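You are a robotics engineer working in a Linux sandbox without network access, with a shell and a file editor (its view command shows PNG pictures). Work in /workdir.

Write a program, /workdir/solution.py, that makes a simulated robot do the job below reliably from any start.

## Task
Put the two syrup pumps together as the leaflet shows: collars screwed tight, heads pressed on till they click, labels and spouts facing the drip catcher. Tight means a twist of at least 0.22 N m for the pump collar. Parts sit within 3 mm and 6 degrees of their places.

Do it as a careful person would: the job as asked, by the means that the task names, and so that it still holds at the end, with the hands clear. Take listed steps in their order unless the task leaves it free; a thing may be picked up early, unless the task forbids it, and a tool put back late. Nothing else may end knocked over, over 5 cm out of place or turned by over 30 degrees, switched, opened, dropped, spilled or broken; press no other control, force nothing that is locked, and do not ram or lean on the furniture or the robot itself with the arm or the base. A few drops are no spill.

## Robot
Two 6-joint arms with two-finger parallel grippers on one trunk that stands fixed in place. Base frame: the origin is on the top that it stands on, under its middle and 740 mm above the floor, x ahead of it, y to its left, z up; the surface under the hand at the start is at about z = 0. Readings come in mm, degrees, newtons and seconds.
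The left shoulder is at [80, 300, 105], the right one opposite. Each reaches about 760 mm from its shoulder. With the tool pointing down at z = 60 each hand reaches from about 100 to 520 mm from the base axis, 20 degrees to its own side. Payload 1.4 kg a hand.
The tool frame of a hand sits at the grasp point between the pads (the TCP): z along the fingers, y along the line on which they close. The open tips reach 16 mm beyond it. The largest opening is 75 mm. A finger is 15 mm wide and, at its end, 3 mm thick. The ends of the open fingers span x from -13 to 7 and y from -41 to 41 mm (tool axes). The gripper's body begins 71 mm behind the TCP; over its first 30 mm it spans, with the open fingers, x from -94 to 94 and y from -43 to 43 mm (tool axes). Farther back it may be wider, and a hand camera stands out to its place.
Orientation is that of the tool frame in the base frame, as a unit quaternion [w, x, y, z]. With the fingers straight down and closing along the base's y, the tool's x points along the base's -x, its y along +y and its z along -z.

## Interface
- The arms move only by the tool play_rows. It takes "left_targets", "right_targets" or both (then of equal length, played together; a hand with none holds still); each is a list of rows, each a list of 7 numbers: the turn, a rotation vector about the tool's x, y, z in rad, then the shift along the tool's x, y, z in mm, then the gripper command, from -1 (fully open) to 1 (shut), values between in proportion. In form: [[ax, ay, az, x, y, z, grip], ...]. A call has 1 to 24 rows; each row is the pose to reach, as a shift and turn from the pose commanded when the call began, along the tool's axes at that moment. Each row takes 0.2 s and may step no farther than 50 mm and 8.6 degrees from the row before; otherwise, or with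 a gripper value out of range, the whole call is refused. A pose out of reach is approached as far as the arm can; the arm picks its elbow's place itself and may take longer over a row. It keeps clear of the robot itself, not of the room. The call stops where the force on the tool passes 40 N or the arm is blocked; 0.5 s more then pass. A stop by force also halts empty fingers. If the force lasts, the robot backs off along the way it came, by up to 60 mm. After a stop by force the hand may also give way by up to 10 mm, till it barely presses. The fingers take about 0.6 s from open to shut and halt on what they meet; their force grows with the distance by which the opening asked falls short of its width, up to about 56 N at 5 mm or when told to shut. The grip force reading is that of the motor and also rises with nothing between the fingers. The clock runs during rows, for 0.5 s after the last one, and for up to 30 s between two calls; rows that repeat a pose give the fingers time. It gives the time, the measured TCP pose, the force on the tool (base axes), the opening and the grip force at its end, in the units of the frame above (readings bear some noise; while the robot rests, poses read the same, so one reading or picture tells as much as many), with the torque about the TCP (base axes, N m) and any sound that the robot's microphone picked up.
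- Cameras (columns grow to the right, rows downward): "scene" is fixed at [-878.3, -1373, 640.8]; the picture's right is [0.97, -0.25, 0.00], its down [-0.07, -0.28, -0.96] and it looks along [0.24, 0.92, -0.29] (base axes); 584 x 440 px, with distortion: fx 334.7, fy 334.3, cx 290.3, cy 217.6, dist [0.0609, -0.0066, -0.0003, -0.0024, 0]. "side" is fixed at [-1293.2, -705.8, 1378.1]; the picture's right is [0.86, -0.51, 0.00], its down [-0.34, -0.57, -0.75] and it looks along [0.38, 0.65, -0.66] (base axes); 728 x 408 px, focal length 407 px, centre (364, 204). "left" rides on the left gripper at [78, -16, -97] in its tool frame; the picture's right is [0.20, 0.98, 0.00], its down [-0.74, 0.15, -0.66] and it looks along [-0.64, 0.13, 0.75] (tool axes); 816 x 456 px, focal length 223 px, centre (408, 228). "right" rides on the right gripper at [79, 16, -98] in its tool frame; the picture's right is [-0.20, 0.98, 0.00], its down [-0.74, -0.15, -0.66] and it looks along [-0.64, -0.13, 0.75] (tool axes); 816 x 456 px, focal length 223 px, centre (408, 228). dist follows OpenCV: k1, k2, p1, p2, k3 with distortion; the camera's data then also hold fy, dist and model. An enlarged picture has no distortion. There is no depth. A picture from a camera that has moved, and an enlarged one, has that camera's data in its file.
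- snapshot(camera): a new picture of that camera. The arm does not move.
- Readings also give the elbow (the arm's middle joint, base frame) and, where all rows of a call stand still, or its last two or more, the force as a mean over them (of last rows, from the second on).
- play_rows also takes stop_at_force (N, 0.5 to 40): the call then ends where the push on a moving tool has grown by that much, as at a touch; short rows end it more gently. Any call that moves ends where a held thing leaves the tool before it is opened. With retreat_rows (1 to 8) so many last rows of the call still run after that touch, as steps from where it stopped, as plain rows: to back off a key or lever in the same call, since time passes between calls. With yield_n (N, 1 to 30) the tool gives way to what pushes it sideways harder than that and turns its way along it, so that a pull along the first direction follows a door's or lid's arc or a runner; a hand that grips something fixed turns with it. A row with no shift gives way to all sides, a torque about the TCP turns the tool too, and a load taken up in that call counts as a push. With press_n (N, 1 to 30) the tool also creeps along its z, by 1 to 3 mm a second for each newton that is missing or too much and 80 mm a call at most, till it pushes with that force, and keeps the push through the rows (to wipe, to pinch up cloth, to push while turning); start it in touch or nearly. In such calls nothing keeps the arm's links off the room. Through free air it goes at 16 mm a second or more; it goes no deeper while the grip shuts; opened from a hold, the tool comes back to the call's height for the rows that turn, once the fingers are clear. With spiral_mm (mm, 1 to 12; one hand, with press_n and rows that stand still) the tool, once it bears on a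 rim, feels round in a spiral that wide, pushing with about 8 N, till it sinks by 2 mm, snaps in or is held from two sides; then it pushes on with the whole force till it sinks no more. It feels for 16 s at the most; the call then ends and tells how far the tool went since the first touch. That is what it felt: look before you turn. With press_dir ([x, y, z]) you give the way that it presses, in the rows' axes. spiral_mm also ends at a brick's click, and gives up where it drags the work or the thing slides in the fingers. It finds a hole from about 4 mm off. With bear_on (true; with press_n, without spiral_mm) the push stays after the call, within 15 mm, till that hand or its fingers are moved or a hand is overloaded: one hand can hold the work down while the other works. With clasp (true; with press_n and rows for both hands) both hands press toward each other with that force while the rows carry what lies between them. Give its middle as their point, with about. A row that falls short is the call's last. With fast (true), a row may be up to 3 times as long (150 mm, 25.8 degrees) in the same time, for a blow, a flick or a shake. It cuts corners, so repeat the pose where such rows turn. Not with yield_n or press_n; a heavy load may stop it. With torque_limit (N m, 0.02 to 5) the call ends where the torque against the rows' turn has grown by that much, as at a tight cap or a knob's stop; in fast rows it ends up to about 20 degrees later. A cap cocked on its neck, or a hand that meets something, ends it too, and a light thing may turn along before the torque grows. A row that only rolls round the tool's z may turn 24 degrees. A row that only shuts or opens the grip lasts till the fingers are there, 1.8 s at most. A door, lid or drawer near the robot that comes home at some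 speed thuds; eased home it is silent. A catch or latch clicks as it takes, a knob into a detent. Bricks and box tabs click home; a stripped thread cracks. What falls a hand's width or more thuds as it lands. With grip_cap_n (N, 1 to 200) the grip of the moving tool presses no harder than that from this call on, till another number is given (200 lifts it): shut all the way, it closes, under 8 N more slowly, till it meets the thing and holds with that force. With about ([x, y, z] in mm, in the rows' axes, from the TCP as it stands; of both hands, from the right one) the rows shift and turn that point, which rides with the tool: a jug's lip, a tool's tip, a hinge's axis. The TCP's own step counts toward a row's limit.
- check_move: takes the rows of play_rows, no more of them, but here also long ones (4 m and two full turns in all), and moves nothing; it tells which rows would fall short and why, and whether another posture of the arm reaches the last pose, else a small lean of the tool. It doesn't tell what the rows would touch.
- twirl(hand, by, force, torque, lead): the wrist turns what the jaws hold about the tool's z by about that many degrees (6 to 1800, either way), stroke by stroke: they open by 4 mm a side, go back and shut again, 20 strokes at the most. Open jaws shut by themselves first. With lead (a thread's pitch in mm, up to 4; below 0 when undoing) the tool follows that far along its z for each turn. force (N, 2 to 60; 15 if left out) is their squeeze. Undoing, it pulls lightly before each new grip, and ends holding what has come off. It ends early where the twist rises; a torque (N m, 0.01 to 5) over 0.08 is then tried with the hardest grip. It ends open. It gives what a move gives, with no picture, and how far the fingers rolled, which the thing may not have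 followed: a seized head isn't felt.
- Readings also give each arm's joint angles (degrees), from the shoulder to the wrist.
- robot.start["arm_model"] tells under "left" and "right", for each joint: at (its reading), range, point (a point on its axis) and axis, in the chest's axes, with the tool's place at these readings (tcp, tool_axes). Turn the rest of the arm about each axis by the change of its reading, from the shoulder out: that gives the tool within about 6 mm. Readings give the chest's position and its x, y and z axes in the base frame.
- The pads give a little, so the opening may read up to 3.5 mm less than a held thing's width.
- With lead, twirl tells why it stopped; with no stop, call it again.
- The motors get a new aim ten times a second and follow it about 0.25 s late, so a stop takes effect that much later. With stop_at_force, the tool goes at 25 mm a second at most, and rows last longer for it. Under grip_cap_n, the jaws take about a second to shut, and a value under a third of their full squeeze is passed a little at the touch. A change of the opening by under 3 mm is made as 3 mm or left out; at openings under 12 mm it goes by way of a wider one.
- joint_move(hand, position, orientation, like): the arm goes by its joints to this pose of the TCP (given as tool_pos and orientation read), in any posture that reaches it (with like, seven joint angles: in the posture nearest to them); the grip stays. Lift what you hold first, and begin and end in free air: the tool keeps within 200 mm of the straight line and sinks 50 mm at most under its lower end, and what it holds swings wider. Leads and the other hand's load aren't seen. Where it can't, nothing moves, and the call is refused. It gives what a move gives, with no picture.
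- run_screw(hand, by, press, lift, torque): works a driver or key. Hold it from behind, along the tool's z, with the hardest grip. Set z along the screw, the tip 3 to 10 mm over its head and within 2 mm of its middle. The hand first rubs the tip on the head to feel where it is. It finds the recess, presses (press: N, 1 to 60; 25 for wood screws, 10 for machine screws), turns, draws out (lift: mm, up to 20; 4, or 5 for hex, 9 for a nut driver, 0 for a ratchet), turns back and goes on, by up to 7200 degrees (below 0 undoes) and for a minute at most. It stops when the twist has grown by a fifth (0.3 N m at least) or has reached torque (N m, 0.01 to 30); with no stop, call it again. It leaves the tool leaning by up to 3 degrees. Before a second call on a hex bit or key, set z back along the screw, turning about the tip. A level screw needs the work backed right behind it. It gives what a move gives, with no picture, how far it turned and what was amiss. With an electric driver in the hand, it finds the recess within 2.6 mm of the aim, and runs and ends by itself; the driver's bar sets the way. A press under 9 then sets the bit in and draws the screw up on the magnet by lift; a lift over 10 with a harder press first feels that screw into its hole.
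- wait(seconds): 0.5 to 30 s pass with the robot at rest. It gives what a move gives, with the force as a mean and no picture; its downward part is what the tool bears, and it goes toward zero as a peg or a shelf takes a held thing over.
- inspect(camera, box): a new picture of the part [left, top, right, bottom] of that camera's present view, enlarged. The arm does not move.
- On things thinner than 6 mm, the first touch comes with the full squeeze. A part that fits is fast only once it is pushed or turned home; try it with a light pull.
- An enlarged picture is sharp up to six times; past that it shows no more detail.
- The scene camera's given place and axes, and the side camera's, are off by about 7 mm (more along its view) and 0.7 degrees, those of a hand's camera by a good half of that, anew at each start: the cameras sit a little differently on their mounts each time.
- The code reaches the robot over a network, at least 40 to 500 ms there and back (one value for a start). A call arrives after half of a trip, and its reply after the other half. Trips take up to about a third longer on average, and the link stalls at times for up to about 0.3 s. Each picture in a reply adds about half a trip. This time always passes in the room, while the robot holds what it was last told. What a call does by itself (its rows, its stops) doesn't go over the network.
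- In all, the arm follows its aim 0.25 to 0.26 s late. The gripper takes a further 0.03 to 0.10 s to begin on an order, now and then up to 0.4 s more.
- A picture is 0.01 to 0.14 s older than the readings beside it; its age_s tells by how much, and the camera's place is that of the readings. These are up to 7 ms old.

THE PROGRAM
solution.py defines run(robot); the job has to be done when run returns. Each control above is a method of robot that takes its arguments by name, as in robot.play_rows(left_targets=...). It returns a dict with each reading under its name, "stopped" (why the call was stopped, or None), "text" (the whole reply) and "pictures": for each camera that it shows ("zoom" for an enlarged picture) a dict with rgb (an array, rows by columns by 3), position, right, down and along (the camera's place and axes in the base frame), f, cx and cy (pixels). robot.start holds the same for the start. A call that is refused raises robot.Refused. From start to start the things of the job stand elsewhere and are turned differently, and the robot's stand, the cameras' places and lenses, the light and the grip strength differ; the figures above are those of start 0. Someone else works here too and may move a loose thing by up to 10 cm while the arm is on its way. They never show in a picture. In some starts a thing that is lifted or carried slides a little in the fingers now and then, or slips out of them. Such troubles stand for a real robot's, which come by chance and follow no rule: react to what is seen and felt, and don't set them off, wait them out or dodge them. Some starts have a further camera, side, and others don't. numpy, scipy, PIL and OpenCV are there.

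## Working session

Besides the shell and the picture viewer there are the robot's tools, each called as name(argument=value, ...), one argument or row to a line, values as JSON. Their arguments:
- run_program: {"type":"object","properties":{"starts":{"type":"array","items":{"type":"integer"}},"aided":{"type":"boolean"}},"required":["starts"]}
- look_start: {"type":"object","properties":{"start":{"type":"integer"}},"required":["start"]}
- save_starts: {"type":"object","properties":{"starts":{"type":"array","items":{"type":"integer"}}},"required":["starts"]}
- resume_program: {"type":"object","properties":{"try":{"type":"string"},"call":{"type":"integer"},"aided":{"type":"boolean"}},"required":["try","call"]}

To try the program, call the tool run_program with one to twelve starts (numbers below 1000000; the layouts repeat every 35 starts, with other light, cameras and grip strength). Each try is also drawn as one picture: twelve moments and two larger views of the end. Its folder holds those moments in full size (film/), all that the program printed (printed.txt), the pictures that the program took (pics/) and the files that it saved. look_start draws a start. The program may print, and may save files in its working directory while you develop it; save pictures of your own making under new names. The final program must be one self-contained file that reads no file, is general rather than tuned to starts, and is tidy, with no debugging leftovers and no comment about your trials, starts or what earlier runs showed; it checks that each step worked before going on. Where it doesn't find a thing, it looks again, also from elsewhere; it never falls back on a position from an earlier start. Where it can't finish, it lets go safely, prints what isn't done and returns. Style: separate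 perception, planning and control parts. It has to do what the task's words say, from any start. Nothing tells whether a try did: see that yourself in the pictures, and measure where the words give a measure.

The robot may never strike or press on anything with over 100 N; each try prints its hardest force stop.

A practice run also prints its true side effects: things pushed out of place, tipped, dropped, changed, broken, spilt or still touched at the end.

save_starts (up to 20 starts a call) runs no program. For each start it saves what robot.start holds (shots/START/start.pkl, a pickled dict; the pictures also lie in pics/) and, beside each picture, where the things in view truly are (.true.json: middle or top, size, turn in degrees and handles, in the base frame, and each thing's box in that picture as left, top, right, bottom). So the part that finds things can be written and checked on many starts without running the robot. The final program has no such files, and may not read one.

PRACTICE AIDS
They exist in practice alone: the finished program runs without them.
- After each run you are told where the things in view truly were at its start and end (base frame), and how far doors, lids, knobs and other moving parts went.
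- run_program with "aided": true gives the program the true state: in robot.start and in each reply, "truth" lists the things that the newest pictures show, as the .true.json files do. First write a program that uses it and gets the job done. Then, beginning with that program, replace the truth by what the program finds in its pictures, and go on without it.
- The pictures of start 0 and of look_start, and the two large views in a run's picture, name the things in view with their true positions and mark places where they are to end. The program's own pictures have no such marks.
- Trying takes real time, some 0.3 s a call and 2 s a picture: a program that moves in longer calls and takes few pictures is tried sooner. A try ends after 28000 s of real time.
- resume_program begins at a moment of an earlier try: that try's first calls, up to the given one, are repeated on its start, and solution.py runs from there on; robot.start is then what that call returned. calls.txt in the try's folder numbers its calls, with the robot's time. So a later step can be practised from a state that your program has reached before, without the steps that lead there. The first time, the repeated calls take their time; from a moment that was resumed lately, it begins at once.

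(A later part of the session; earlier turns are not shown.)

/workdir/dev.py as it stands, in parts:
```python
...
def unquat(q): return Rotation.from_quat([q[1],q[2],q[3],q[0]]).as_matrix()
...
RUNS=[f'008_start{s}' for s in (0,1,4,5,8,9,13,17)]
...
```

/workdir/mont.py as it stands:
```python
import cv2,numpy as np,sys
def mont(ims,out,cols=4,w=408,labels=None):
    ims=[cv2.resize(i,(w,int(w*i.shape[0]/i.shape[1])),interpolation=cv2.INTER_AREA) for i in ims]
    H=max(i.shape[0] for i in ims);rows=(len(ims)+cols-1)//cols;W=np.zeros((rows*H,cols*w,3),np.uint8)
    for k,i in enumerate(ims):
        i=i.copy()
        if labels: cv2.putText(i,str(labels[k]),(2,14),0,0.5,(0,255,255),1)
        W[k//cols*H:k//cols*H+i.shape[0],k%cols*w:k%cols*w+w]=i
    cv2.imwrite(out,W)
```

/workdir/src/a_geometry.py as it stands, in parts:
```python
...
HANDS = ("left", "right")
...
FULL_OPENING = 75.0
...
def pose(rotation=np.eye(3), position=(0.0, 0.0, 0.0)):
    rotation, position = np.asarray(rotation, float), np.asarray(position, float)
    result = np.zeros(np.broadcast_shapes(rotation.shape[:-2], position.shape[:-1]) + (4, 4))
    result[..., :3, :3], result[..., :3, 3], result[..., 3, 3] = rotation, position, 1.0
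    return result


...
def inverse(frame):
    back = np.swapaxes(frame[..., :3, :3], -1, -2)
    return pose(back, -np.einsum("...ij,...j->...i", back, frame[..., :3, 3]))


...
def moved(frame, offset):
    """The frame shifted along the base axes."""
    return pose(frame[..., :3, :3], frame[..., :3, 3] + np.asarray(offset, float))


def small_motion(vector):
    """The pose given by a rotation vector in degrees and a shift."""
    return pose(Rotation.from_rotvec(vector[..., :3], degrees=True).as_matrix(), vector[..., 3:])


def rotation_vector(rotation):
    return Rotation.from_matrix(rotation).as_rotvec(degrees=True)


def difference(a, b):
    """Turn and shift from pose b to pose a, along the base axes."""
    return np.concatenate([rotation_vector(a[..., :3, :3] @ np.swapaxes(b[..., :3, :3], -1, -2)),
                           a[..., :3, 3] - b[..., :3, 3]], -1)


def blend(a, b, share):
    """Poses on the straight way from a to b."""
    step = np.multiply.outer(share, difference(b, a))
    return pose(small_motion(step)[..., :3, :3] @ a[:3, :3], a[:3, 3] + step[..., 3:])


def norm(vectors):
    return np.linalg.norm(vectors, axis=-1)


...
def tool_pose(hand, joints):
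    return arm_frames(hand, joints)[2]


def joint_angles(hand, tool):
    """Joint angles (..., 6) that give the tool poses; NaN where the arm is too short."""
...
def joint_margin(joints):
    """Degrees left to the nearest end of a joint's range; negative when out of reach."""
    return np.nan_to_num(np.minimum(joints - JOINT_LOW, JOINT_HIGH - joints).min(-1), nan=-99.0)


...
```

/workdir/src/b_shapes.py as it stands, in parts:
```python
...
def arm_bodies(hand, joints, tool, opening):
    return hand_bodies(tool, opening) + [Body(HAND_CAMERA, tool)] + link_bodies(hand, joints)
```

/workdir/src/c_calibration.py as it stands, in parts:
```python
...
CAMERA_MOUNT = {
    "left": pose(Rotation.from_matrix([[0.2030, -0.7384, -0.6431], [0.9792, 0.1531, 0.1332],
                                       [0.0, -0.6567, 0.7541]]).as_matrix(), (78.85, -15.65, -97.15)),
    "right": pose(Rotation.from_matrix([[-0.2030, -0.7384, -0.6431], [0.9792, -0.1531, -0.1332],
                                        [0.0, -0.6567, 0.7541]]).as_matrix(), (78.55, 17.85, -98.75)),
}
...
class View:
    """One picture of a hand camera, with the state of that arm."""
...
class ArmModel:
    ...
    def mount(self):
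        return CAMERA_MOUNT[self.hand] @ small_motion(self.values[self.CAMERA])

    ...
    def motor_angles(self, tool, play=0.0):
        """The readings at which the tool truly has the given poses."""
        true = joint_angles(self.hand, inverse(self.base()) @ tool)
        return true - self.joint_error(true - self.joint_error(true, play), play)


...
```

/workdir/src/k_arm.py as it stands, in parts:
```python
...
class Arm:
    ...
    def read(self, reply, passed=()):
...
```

View /workdir/start0/pics/000_left.png

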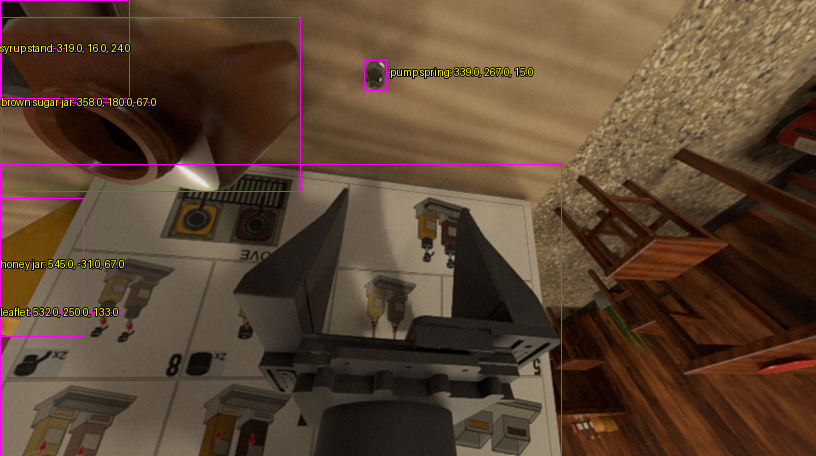

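View /workdir/runs/008_start0/im0006left.png

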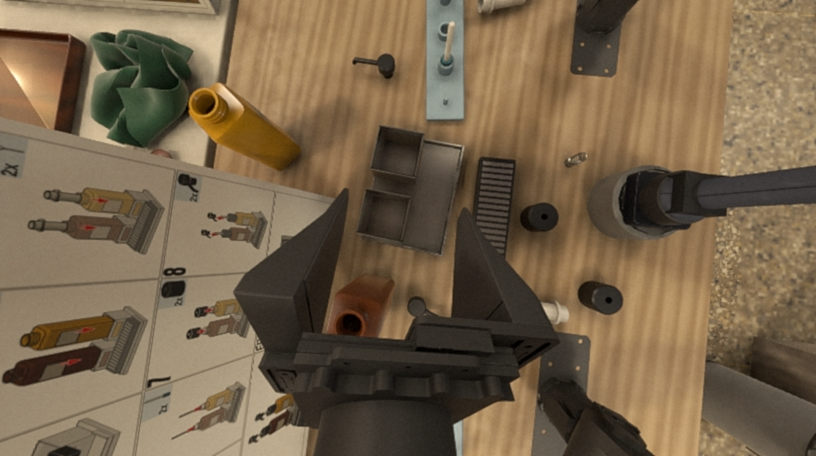

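```bash
cd /workdir && python3 summ.py 0 2>/dev/null | cut -c1-200 | head -40; cat summ.py; cat runs/008_start0/printed.txt | tail -5; head -c 1500 runs/008_start0/calls.txt
```

```text
== 0
syrup stand [319, 16, 24] y-95; drip catcher [195, 30, 9] y-90; brown sugar jar [358, 180, 67] y85; barrel [145, 167, 11] y-90 t85; spring [339, 267, 15] y7; honey jar [545, -31, 67] y-38; barrel [187
== 1
syrup stand [500, -159, 24] y9; drip catcher [287, -76, 9] y170; brown sugar jar [173, 96, 67] y-126; barrel [347, 237, 14] y91 t88; spring [364, 24, 15] y170; plunger [307, 218, 46] y-85; honey jar [
== 2
syrup stand [380, -29, 24] y-87; drip catcher [112, -49, 9] y-87; brown sugar jar [407, 130, 67] y164; barrel [278, 212, 14] y-61 t88; plunger [320, 198, 46] y-92; honey jar [503, -178, 67] y-176; bar
== 3
syrup stand [376, -27, 24] y-92; drip catcher [177, 72, 9] y178; brown sugar jar [164, 210, 67] y-69; barrel [376, 260, 11] y-21 t85; honey jar [543, -102, 67] y-50; barrel [125, -129, 11] y166 t85; c
== 4
syrup stand [395, 391, 24] y-102; drip catcher [262, 420, 9] y-88; brown sugar jar [448, 537, 67] y93; barrel [144, 504, 11] y30 t85; spring [437, 649, 15] y-42; plunger [363, 590, 46] y-90; honey jar
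== 5
syrup stand [371, 226, 24] y3; drip catcher [140, 137, 9] y-159; brown sugar jar [152, 406, 67] y-76; barrel [233, 306, 11] y-7 t85; plunger [295, 402, 46] y-90; honey jar [431, -92, 67] y-11; barrel 
== 6
syrup stand [370, -20, 24] y-88; drip catcher [178, 14, 9] y-173; brown sugar jar [383, 164, 67] y-115; barrel [150, 139, 11] y27 t85; spring [364, 313, 15] y-163; honey jar [415, -239, 67] y6; barrel
== 7
syrup stand [318, 121, 24] y3; drip catcher [147, 103, 9] y-108; brown sugar jar [424, 516, 67] y58; barrel [410, 394, 11] y-151 t85; spring [467, 129, 15] y-90; plunger [295, 352, 46] y-90; honey jar
== 8
syrup stand [391, 204, 24] y-96; drip catcher [234, 172, 9] y70; brown sugar jar [389, 465, 67] y-141; barrel [175, 494, 19] y118 t93; spring [378, 379, 15] y140; plunger [225, 411, 46] y-75; honey ja
== 9
syrup stand [408, 6, 24] y-90; drip catcher [202, -86, 9] y-1; brown sugar jar [374, 172, 67] y90; barrel [217, 44, 11] y82 t85; spring [94, 170, 15] y150; honey jar [562, -174, 67] y170; barrel [192,
== 10
syrup stand [368, 78, 24] y-87; drip catcher [134, 101, 9] y34; brown sugar jar [459, 264, 67] y-101; barrel [340, 317, 15] y-82 t80; plunger [284, 279, 46] y-88; honey jar [397, -90, 67] y12; barrel 
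== 11
syrup stand [369, 181, 24] y11; drip catcher [155, 141, 9] y2; brown sugar jar [139, 435, 67] y150; barrel [449, 542, 11] y-145 t85; plunger [310, 443, 46] y-91; honey jar [529, -146, 67] y69; barrel 
== 12
syrup stand [370, 101, 24] y-91; drip catcher [182, 93, 9] y-17; brown sugar jar [322, 333, 67] y-142; barrel [368, 484, 11] y75 t85; honey jar [113, -51, 67] y-162; barrel [439, -143, 11] y5 t85; plu
== 13
syrup stand [416, 0, 24] y-90; drip catcher [250, 5, 9] y-105; brown sugar jar [417, 343, 67] y-171; barrel [350, 195, 15] y-133 t80; spring [351, 116, 15] y133; plunger [295, 202, 46] y-90; honey jar
== 14
syrup stand [403, 154, 24] y-98; drip catcher [266, 165, 9] y-87; brown sugar jar [172, 374, 67] y78; barrel [260, 446, 20] y-135 t94; spring [411, 345, 15] y71; plunger [295, 352, 46] y-90; honey jar
== 15
syrup stand [411, 4, 24] y-92; drip catcher [146, -89, 9] y71; brown sugar jar [395, 384, 67] y-173; barrel [393, 222, 11] y-107 t85; spring [412, 130, 15] y-178; honey jar [578, -128, 67] y-111; barr
== 16
syrup stand [416, 307, 24] y-93; drip catcher [235, 249, 9] y-24; brown sugar jar [140, 433, 67] y132; barrel [112, 567, 11] y111 t85; plunger [295, 502, 46] y-90; honey jar [602, 160, 67] y144; barre
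== 17
syrup stand [400, 190, 24] y90; drip catcher [198, 171, 9] y15; brown sugar jar [419, 338, 67] y-117; barrel [372, 427, 11] y-98 t85; spring [463, 486, 15] y-22; plunger [207, 347, 46] y-65; honey jar
== 18
syrup stand [391, 107, 24] y-97; drip catcher [218, 70, 9] y40; brown sugar jar [576, -17, 67] y-158; barrel [418, 402, 11] y36 t85; spring [281, 500, 15] y-117; plunger [295, 302, 46] y-90; honey jar
== 19
syrup stand [405, 106, 24] y-94; drip catcher [107, 68, 9] y102; brown sugar jar [205, 378, 67] y-157; barrel [286, 498, 11] y142 t90; spring [404, 280, 15] y-121; plunger [295, 302, 46] y-90; honey j
import json,glob,sys
for s in sorted(int(x.split('/')[1]) for x in glob.glob('shots/*')):
    t=json.load(open(f'shots/{s}/pics/000_left.true.json'))['things']
    print('==',s)
    print('; '.join(f"{x['name'].replace('pump ','')} {[int(v) for v in x['centre']]} y{int(x['yaw'])}"+(f" t{x['tilt']}" if x['tilt'] else '') for x in t))
right 4 40 9.8s None [ 0.5 -0.4  0.4 -0.1  0.4 -0. ]
right 5 27 2.6s None [-0.2 -0.6 -0.7  0.9  0.1  0.2]
right 6 26 3.1s None [ 0.  -0.6  1.6 -0.3 -0.7 -0.4]
right 7 18 2.0s None [ 0.8 -0.  -1.1  0.4 -0.1  0.6]
right 8 33 8.3s None [-1.8 -0.5  0.1 -0.1 -1.5 -0.2]
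1 1.9 s play_rows
2 3.4 s play_rows
3 6.7 s play_rows
4 6.7 s snapshot
5 8.9 s play_rows
6 9.0 s snapshot
7 13.0 s play_rows
8 13.1 s snapshot
9 16.3 s play_rows
10 16.4 s snapshot
11 21.8 s play_rows
12 24.5 s play_rows
13 24.6 s snapshot
14 27.2 s play_rows
15 27.3 s snapshot
16 29.7 s play_rows
17 29.7 s snapshot
18 31.8 s play_rows
19 31.8 s snapshot
20 37.2 s play_rows
21 38.4 s play_rows
22 41.6 s play_rows
23 41.7 s snapshot
24 43.9 s play_rows
25 43.9 s snapshot
26 47.8 s play_rows
27 47.8 s snapshot
28 51.0 s play_rows
29 51.1 s snapshot
30 56.5 s play_rows
31 59.3 s play_rows
32 59.4 s snapshot
33 62.0 s play_rows
34 62.0 s snapshot
35 64.5 s play_rows
36 64.5 s snapshot
37 66.5 s play_rows
38 66.6 s snapshot
39 72.0 s play_rows
40 73.2 s play_rows
```

```bash
cd /workdir && cat > t.py <<'E'
exec(open('dev.py').read())
for run in RUNS:
    L=pickle.load(open(f'runs/{run}/log.pkl','rb'));out={}
    rd=lambda r,h:pose(unquat(r[h+'_orientation']),r[h+'_tool_pos'])
    cmd={h:rd(L[0][3],h) for h in HANDS};E={h:[] for h in HANDS};D={h:[] for h in HANDS}
    for n,name,kw,r in L[1:]:
        if name!='play_rows': continue
        for h in HANDS:
            if h+'_targets' in kw:
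                row=np.array(kw[h+'_targets'][-1]);cmd[h]=cmd[h]@small_motion(np.r_[np.degrees(row[:3]),row[3:6]])
                E[h].append(joint_angles(h,rd(r,h))-joint_angles(h,cmd[h]));D[h].append(difference(rd(r,h),cmd[h]))
    for h in HANDS: print(run[4:],h[0],np.nanmean(E[h],0),np.nanstd(E[h],0),np.mean(D[h],0)[3:],np.abs(D[h]).max(0)[3:])
print(L[5][3]['text'][:900])
E
OMP_NUM_THREADS=1 python3 t.py
```

```text
start0 l [-0.13 -0.03  0.17  0.06 -0.15  0.02] [0.51 0.37 0.5  0.49 0.56 0.46] [-0.08  0.3  -0.76] [1.79 4.9  4.56]
start0 r [-0.14 -0.15  0.42 -0.1  -0.22 -0.08] [0.32 0.67 1.04 0.64 0.32 0.36] [ 0.01 -0.62 -0.84] [3.65 3.17 3.98]
start1 l [ 0.07 -0.   -0.01  0.08 -0.01 -0.04] [0.28 0.37 0.48 0.45 0.39 0.33] [ 0.09 -0.2  -0.27] [2.65 3.54 3.01]
start1 r [ 0.12  0.07 -0.05  0.14 -0.02  0.  ] [0.27 0.29 0.38 0.4  0.26 0.35] [ 0.23  0.05 -0.43] [2.27 2.75 3.38]
start4 l [ 0.27 -0.09 -0.11  0.28  0.27 -0.08] [0.85 0.39 0.53 0.52 1.01 0.35] [-0.49  0.68  0.21] [2.99 3.11 5.29]
start4 r [-0.11 -0.24  0.29 -0.01 -0.13 -0.08] [0.52 0.71 0.93 0.57 0.43 0.54] [-0.47 -0.62 -0.13] [6.03 3.8  4.02]
start5 l [-0.03  0.03 -0.01  0.09 -0.05 -0.03] [0.24 0.31 0.38 0.27 0.37 0.32] [ 0.33  0.09 -0.57] [3.66 2.15 3.57]
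start5 r [ 0.32  0.07 -0.03  0.18  0.22  0.01] [0.5  0.34 0.51 0.43 0.57 0.31] [ 0.37  0.31 -0.52] [2.47 2.07 3.99]
start8 l [-0.56 -0.03  0.1   0.09 -0.62 -0.36] [1.   0.57 0.75 0.48 0.96 0.4 ] [-0.07  0.62 -0.29] [3.51 4.29 4.69]
start8 r [ 0.27  0.4  -0.58  0.48  0.04  0.11] [0.57 0.56 0.93 0.55 0.56 0.55] [ 0.81  0.39 -0.44] [5.45 2.55 3.22]
start9 l [ 0.38  0.05 -0.14  0.26  0.25 -0.01] [0.92 0.49 0.7  0.37 0.97 0.34] [ 0.16 -0.7  -0.03] [2.92 2.67 3.55]
start9 r [ 0.14 -0.14  0.34 -0.1  -0.02 -0.04] [0.66 0.44 0.93 0.67 0.53 0.27] [ 0.51  0.32 -1.25] [3.3  2.71 5.63]
start13 l [ 0.02 -0.21  0.26 -0.03  0.09 -0.13] [0.55 0.41 0.75 0.46 0.64 0.44] [ 0.08  0.74 -0.5 ] [2.17 3.78 4.67]
start13 r [-0.25 -0.   -0.1   0.17 -0.3  -0.03] [0.6  0.34 0.84 0.47 0.41 0.4 ] [-0.42 -0.27 -0.18] [2.42 3.8  5.49]
start17 l [ 0.07 -0.05 -0.03  0.1   0.07 -0.14] [0.39 0.26 0.39 0.29 0.59 0.32] [-0.28 -0.14 -0.19] [2.87 2.35 3.  ]
start17 r [ 0.08  0.22 -0.25  0.43 -0.03 -0.02] [0.34 0.51 0.72 0.56 0.41 0.36] [-0.2   0.65 -1.41] [2.26 3.56 5.52]
time: 10.8
left_tool_pos: [309.9, 82.6, 218.5]
left_orientation: [-0.233, -0.63, 0.676, -0.303]
left_wrist_force: [-4.4, -1.6, -3.3]
left_wrist_torque: [-0.01, -0.05, 0.02]
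left_opening: 74.9
left_finger_force: 0.2
left_joint angles: [15.9, -9.8, 0.0, 111.3, 58.5, 48.9, 109.5]
left_elbow: [36.0, 307.1, 364.9]
right_tool_pos: [347.0, -299.8, 234.2]
right_orientation: [0.214, -0.001, 0.977, 0.0]
right_wrist_force: [1.6, 0.5, 0.9]
right_wrist_torque: [-0.03, 0.06, -0.01]
right_opening: 74.9
right_finger_force: 0.0
right_joint angles: [0.1, -5.1, 0.0, 84.8, 75.7, 90.0, 0.0]
right_elbow: [55.9, -300.0, 367.9]
left joints allow a turn about the tool's z of: [240.0, 0.0]
chest position: [0.0, -0.0, 105.0]
chest axes: [[1.0, 0.0, 0.0], [0.0, 1.0, 0.0], [0.0, 0.0, 1.0]]
```

```bash
cd /workdir && cat > src/k_arm.py <<'E'
# ======================================================================================
# Control: moving an arm and taking pictures
# ======================================================================================


class Setback(Exception):
    """A step didn't go as planned; the text says how."""


class Arm:
    """One arm: its latest readings, what it holds, and motions given as true poses of the tool.

    aim is the pose last commanded. The joints are soft, so fine motions command them a little
    beyond their goal (lead), and a touch shows as the tool staying behind its aim.
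    """

    def __init__(self, robot, model):
        self.robot, self.model, self.hand = robot, model, model.hand
        self.grip, self.play, self.joints, self.lead = -1.0, 0.0, None, np.zeros(6)
        self.held, self.load = None, None
        self._read(robot.start)
        self.aim = self.reading

    def _read(self, reply, passed=()):
        w, x, y, z = reply[f"{self.hand}_orientation"]
        self.reading = pose(Rotation.from_quat([x, y, z, w]).as_matrix(), reply[f"{self.hand}_tool_pos"])
        before, self.joints = self.joints, joint_angles(self.hand, self.reading)
        if not np.isfinite(self.joints).all():
            self.joints = np.delete(reply[f"{self.hand}_joint angles"], 2)
        if before is not None:
            for swing in np.diff([before[0], *passed, self.joints[0]]):
                self.play = float(np.clip(self.play - swing / 0.12, -1, 1))
        self.opening, self.force = reply[f"{self.hand}_opening"], np.array(reply[f"{self.hand}_wrist_force"])
        self.torque, self.text = np.array(reply[f"{self.hand}_wrist_torque"]), reply["text"]
        if self.held:
            self.held.pose = self.tool @ self.load

    @property
    def tool(self):
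        return self.model.tool(self.joints, self.play)

    def bodies(self):
        return arm_bodies(self.hand, self.joints, self.tool, self.opening)

    def _play(self, readings, **options):
        """Plays one call through tool poses as the motors read them."""
        steps = inverse(self.aim) @ readings
        rows = np.column_stack([np.radians(rotation_vector(steps[:, :3, :3])), steps[:, :3, 3],
                                np.full(len(steps), self.grip)])
        reply = self.robot.play_rows(**{f"{self.hand}_targets": rows.tolist()}, **options)
        swings = joint_angles(self.hand, readings)[:, 0]
        self._read(reply, [] if reply["stopped"] else swings[np.abs(swings - swings[-1]) > 0.5])
        self.aim = self.reading if reply["stopped"] else readings[-1]
        if reply["stopped"]:
            raise Setback(f"the {self.hand} arm was stopped: {reply['stopped']}")

    def _trace(self, path, step, rest=0):
        """Commands the postures of a path, in rows of at most step mm."""
        poses = np.concatenate([self.aim[None], tool_pose(self.hand, np.asarray(path))])
        gaps = difference(poses[1:], poses[:-1])
        effort = np.maximum(norm(gaps[:, :3]) / min(step / 2, 7.8), norm(gaps[:, 3:]) / step) + 1e-6
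        effort = np.concatenate([[0], np.cumsum(effort)])
        marks = np.linspace(0, effort[-1], int(effort[-1]) + 2)[1:]
        index = np.clip(np.searchsorted(effort, marks) - 1, 0, len(gaps) - 1)
        rows = [blend(poses[k], poses[k + 1], (mark - effort[k]) / (effort[k + 1] - effort[k]))
                for k, mark in zip(index, marks)]
        for part in np.array_split(np.array(rows + rows[-1:] * rest), (len(rows) + rest - 1) // 24 + 1):
            self._play(part)

    def follow(self, path, step=36.0):
        """Travels through free air along a path of postures, gently near its ends."""
        lag = difference(self.aim, self.reading)
        if norm(lag[:3]) > 2.5 or norm(lag[3:]) > 9:
            self.aim = self.reading
        self.lead = np.zeros(6)
        self._trace(path[1:], step, rest=1)

    def _postures(self, tools):
        path = self.model.motor_angles(tools, self.play)
        if joint_margin(path).min() < -0.5:
            raise Setback(f"the {self.hand} arm can't reach the pose")
        return path

    def through(self, tools, step=12.0):
        self._trace(self._postures(tools) + self.lead, step)

    def line(self, tool, step=12.0):
        self.through(blend(self.tool, tool, np.linspace(0, 1, 7)[1:]), step)

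    def _correct(self, tool, sideways_only=False):
        """Adds to the lead what the tool falls short of a pose."""
        if sideways_only:
            tool = moved(tool, (0, 0, self.tool[2, 3] - tool[2, 3]))
        self.lead = np.clip(self.lead + 0.85 * (self._postures(tool) - self.joints), -2.5, 2.5)

    def miss(self, tool, reach=30.0):
        """How far the tool, and points within reach of it, are from a pose."""
        error = difference(tool, self.tool)
        return np.hypot(norm(error[3:]), np.radians(norm(error[:3])) * reach)

    def settle(self, tool, tolerance=0.7, reach=30.0):
        """Brings the tool, in free air, as near to a pose as the joints' friction allows."""
        if self.miss(tool) > 3:
            self.line(tool)
        for _ in range(5):
            if self.miss(tool, reach) < tolerance:
                break
            self._correct(tool)
            self.through(tool[None])

    def lower(self, depth, steered=0.0, step=4.0, give=5.0):
        """Lowers the tool, steering it for the first part of the way; returns how far it went.

        It ends early where the tool stays behind by give.
        """
        start, asked = self.tool, 0.0
        while True:
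            gone = start[2, 3] - self.tool[2, 3]
            if gone > depth - 0.4 or asked - gone > give:
                return gone
            if gone < steered:
                self._correct(start, sideways_only=True)
            asked += min(step, max(depth - gone, 1.5))
            self.through(moved(start, (0, 0, -asked))[None], step=4.1)

    def relax(self):
        """Takes back whatever the arm presses with."""
        self.lead = np.zeros(6)
        self._trace(self.joints[None], 8.0)

    def open(self, opening):
        self.grip, self.held = max(1 - 2 * opening / FULL_OPENING, -1.0), None
        self._play(self.aim[None])

    def shut(self, force):
        self.grip = 1.0
        self._play(self.aim[None], grip_cap_n=force)

    def view(self, box=None):
        """A picture of the hand camera: the whole of it, or a box enlarged."""
        if box is None:
            picture = self.robot.snapshot(camera=self.hand)["pictures"][self.hand]
        else:
            picture = self.robot.inspect(camera=self.hand, box=[int(side) for side in box])["pictures"]["zoom"]
        axes = np.column_stack([picture["right"], picture["down"], picture["along"]])
        camera = pose(Rotation.from_matrix(axes).as_matrix(), picture["position"])
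        joints = joint_angles(self.hand, camera @ inverse(CAMERA_MOUNT[self.hand]))
        return View(self.hand, np.ascontiguousarray(picture["rgb"], np.uint8), picture["f"],
                    np.array([picture["cx"], picture["cy"]]) - 0.5, joints, self.play, self.opening,
                    self.model.camera(joints, self.play), self.model.mount())
E
cat > t.py <<'E'
exec(open('dev.py').read())
L=pickle.load(open('runs/007_start1/log.pkl','rb'))
z=[e for e in L if e['kind']=='zoom'][:2]
for e in z: print({k:v for k,v in e.items() if k!='r'},e['r']['pics'], e['r'].keys())
print([e for e in L if e['kind']!='zoom' and e['kind']!='play'][0]['r']['pics'])
L=pickle.load(open('runs/009_start0/log.pkl','rb'))
for n,name,kw,r in L:
    if r.get('stopped'): print(n,r['stopped'],r['text'][:300])
print(L[0][3].keys())
E
OMP_NUM_THREADS=1 python3 t.py | cut -c1-900
```

```text
{'n': 5, 'kind': 'zoom', 'last': {'stopped': None, 'text': "time: 7.4\nleft_tool_pos: [355.6, 254.1, 397.9]\nleft_orientation: [0.439, 0.75, 0.459, 0.184]\nleft_wrist_force: [0.4, 0.0, -1.1]\nleft_wrist_torque: [0.01, 0.03, 0.02]\nleft_opening: 74.9\nleft_finger_force: 0.1\nleft_joint angles: [0.6, -19.3, 0.0, 75.3, 72.7, 61.1, -102.4]\nleft_elbow: [-7.0, 301.0, 353.9]\nright_tool_pos: [331.9, -298.8, 219.1]\nright_orientation: [0.173, -0.001, 0.985, 0.0]\nright_wrist_force: [1.2, -0.9, 1.1]\nright_wrist_torque: [0.04, -0.02, -0.01]\nright_opening: 74.9\nright_finger_force: 0.1\nright_joint angles: [0.2, -5.1, 0.0, 87.4, 77.7, 90.0, 0.1]\nright_elbow: [57.1, -300.0, 367.9]\nleft joints allow a turn about the tool's z of: [10.0, -230.0]\nchest position: [-0.1, -0.0, 105.0]\nchest axes: [[1.0, 0.0, 0.0], [0.0, 1.0, 0.0], [0.0, 0.0, 1.0]]", 'time': 7.4, 'left_tool_pos': [355.6, 254.1, 397.9
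       [  0.84,  -0.2 ,  -0.5 , 253.76],
       [ -0.12,   0.84,  -0.54, 401.79],
       [  0.  ,   0.  ,   0.  ,   1.  ]]), 'right': array([[  -0.94,   -0.  ,    0.34,  330.  ],
       [   0.  ,    1.  ,    0.  , -300.  ],
       [  -0.34,    0.  ,   -0.94,  220.  ],
       [   0.  ,    0.  ,    0.  ,    1.  ]])}, 'hand': 'left'} {'zoom': {'position': array([321.8, 371.9, 428. ]), 'right': array([ 0.62, -0.02,  0.79]), 'down': array([-0.74, -0.34,  0.58]), 'along': array([ 0.25, -0.94, -0.22]), 'f': 806.9, 'cx': 1476.6, 'cy': 796.2, 'age_s': 0.051}} dict_keys(['stopped', 'text', '3.62 times; it has an f, cx and cy of its own', 'truth', 'pics'])
{'n': 6, 'kind': 'zoom', 'last': {'stopped': None, 'text': "time: 7.4\nleft_tool_pos: [355.6, 254.1, 397.9]\nleft_orientation: [0.439, 0.75, 0.459, 0.184]\nleft_wrist_force: [0.4, 0.0, -1.1]\nleft_wrist_torque: [0.01, 0.03, 0.02]\nleft_opening: 74.9\nleft_finger_force: 0.1\nleft_joint angles: [0.6, -19.3, 0.0, 75.3, 72.7, 61.1, -102.4]\nleft_elbow: [-7.0, 301.0, 353.9]\nright_tool_pos: [331.9, -298.8, 219.1]\nright_orientation: [0.173, -0.001, 0.985, 0.0]\nright_wrist_force: [1.2, -0.9, 1.1]\nright_wrist_torque: [0.04, -0.02, -0.01]\nright_opening: 74.9\nright_finger_force: 0.1\nright_joint angles: [0.2, -5.1, 0.0, 87.4, 77.7, 90.0, 0.1]\nright_elbow: [57.1, -300.0, 367.9]\nleft joints allow a turn about the tool's z of: [10.0, -230.0]\nchest position: [-0.1, -0.0, 105.0]\nchest axes: [[1.0, 0.0, 0.0], [0.0, 1.0, 0.0], [0.0, 0.0, 1.0]]", 'time': 7.4, 'left_tool_pos': [355.6, 254.1, 397.9
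       [  0.84,  -0.2 ,  -0.5 , 253.76],
       [ -0.12,   0.84,  -0.54, 401.79],
       [  0.  ,   0.  ,   0.  ,   1.  ]]), 'right': array([[  -0.94,   -0.  ,    0.34,  330.  ],
       [   0.  ,    1.  ,    0.  , -300.  ],
       [  -0.34,    0.  ,   -0.94,  220.  ],
       [   0.  ,    0.  ,    0.  ,    1.  ]])}, 'hand': 'left'} {'zoom': {'position': array([321.8, 371.9, 428. ]), 'right': array([ 0.62, -0.02,  0.79]), 'down': array([-0.74, -0.34,  0.58]), 'along': array([ 0.25, -0.94, -0.22]), 'f': 639.4, 'cx': 1170.1, 'cy': 240.9, 'age_s': 0.048}} dict_keys(['stopped', 'text', '2.87 times; it has an f, cx and cy of its own', 'truth', 'pics'])
{'left': {'position': array([321.8, 371.9, 428. ]), 'right': array([ 0.62, -0.02,  0.79]), 'down': array([-0.74, -0.34,  0.58]), 'along': array([ 0.25, -0.94, -0.22]), 'f': 223.0, 'cx': 408.0, 'cy': 228.0, 'age_s': 0.054}}
49 stopped in row 2 (right hand): the force on the tool changed by as much as was asked; the commanded pose now lies on the row's line, as far along as the tool got time: 57.9
left_tool_pos: [393.1, 297.5, 112.1]
left_orientation: [-0.014, -0.001, 1.0, 0.001]
left_wrist_force: [0.4, -0.6, -0.5]
left_wrist_torque: [0.03, -0.01, 0.02]
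left_opening: 75.1
left_finger_force: 0.0
left_joint angles: [0.4, 25.0, 0.0, 77.2, 79.4, 90.1, 0.5]
left_elbow: [191.8, 299.0, 34
dict_keys(['stopped', 'text', 'time', 'left_tool_pos', 'left_orientation', 'left_wrist_force', 'left_wrist_torque', 'left_opening', 'left_finger_force', 'left_joint angles', 'left_elbow', 'right_tool_pos', 'right_orientation', 'right_wrist_force', 'right_wrist_torque', 'right_opening', 'right_finger_force', 'right_joint angles', 'right_elbow', 'chest position', 'chest axes', 'truth', 'arm_model', 'pictures'])
```

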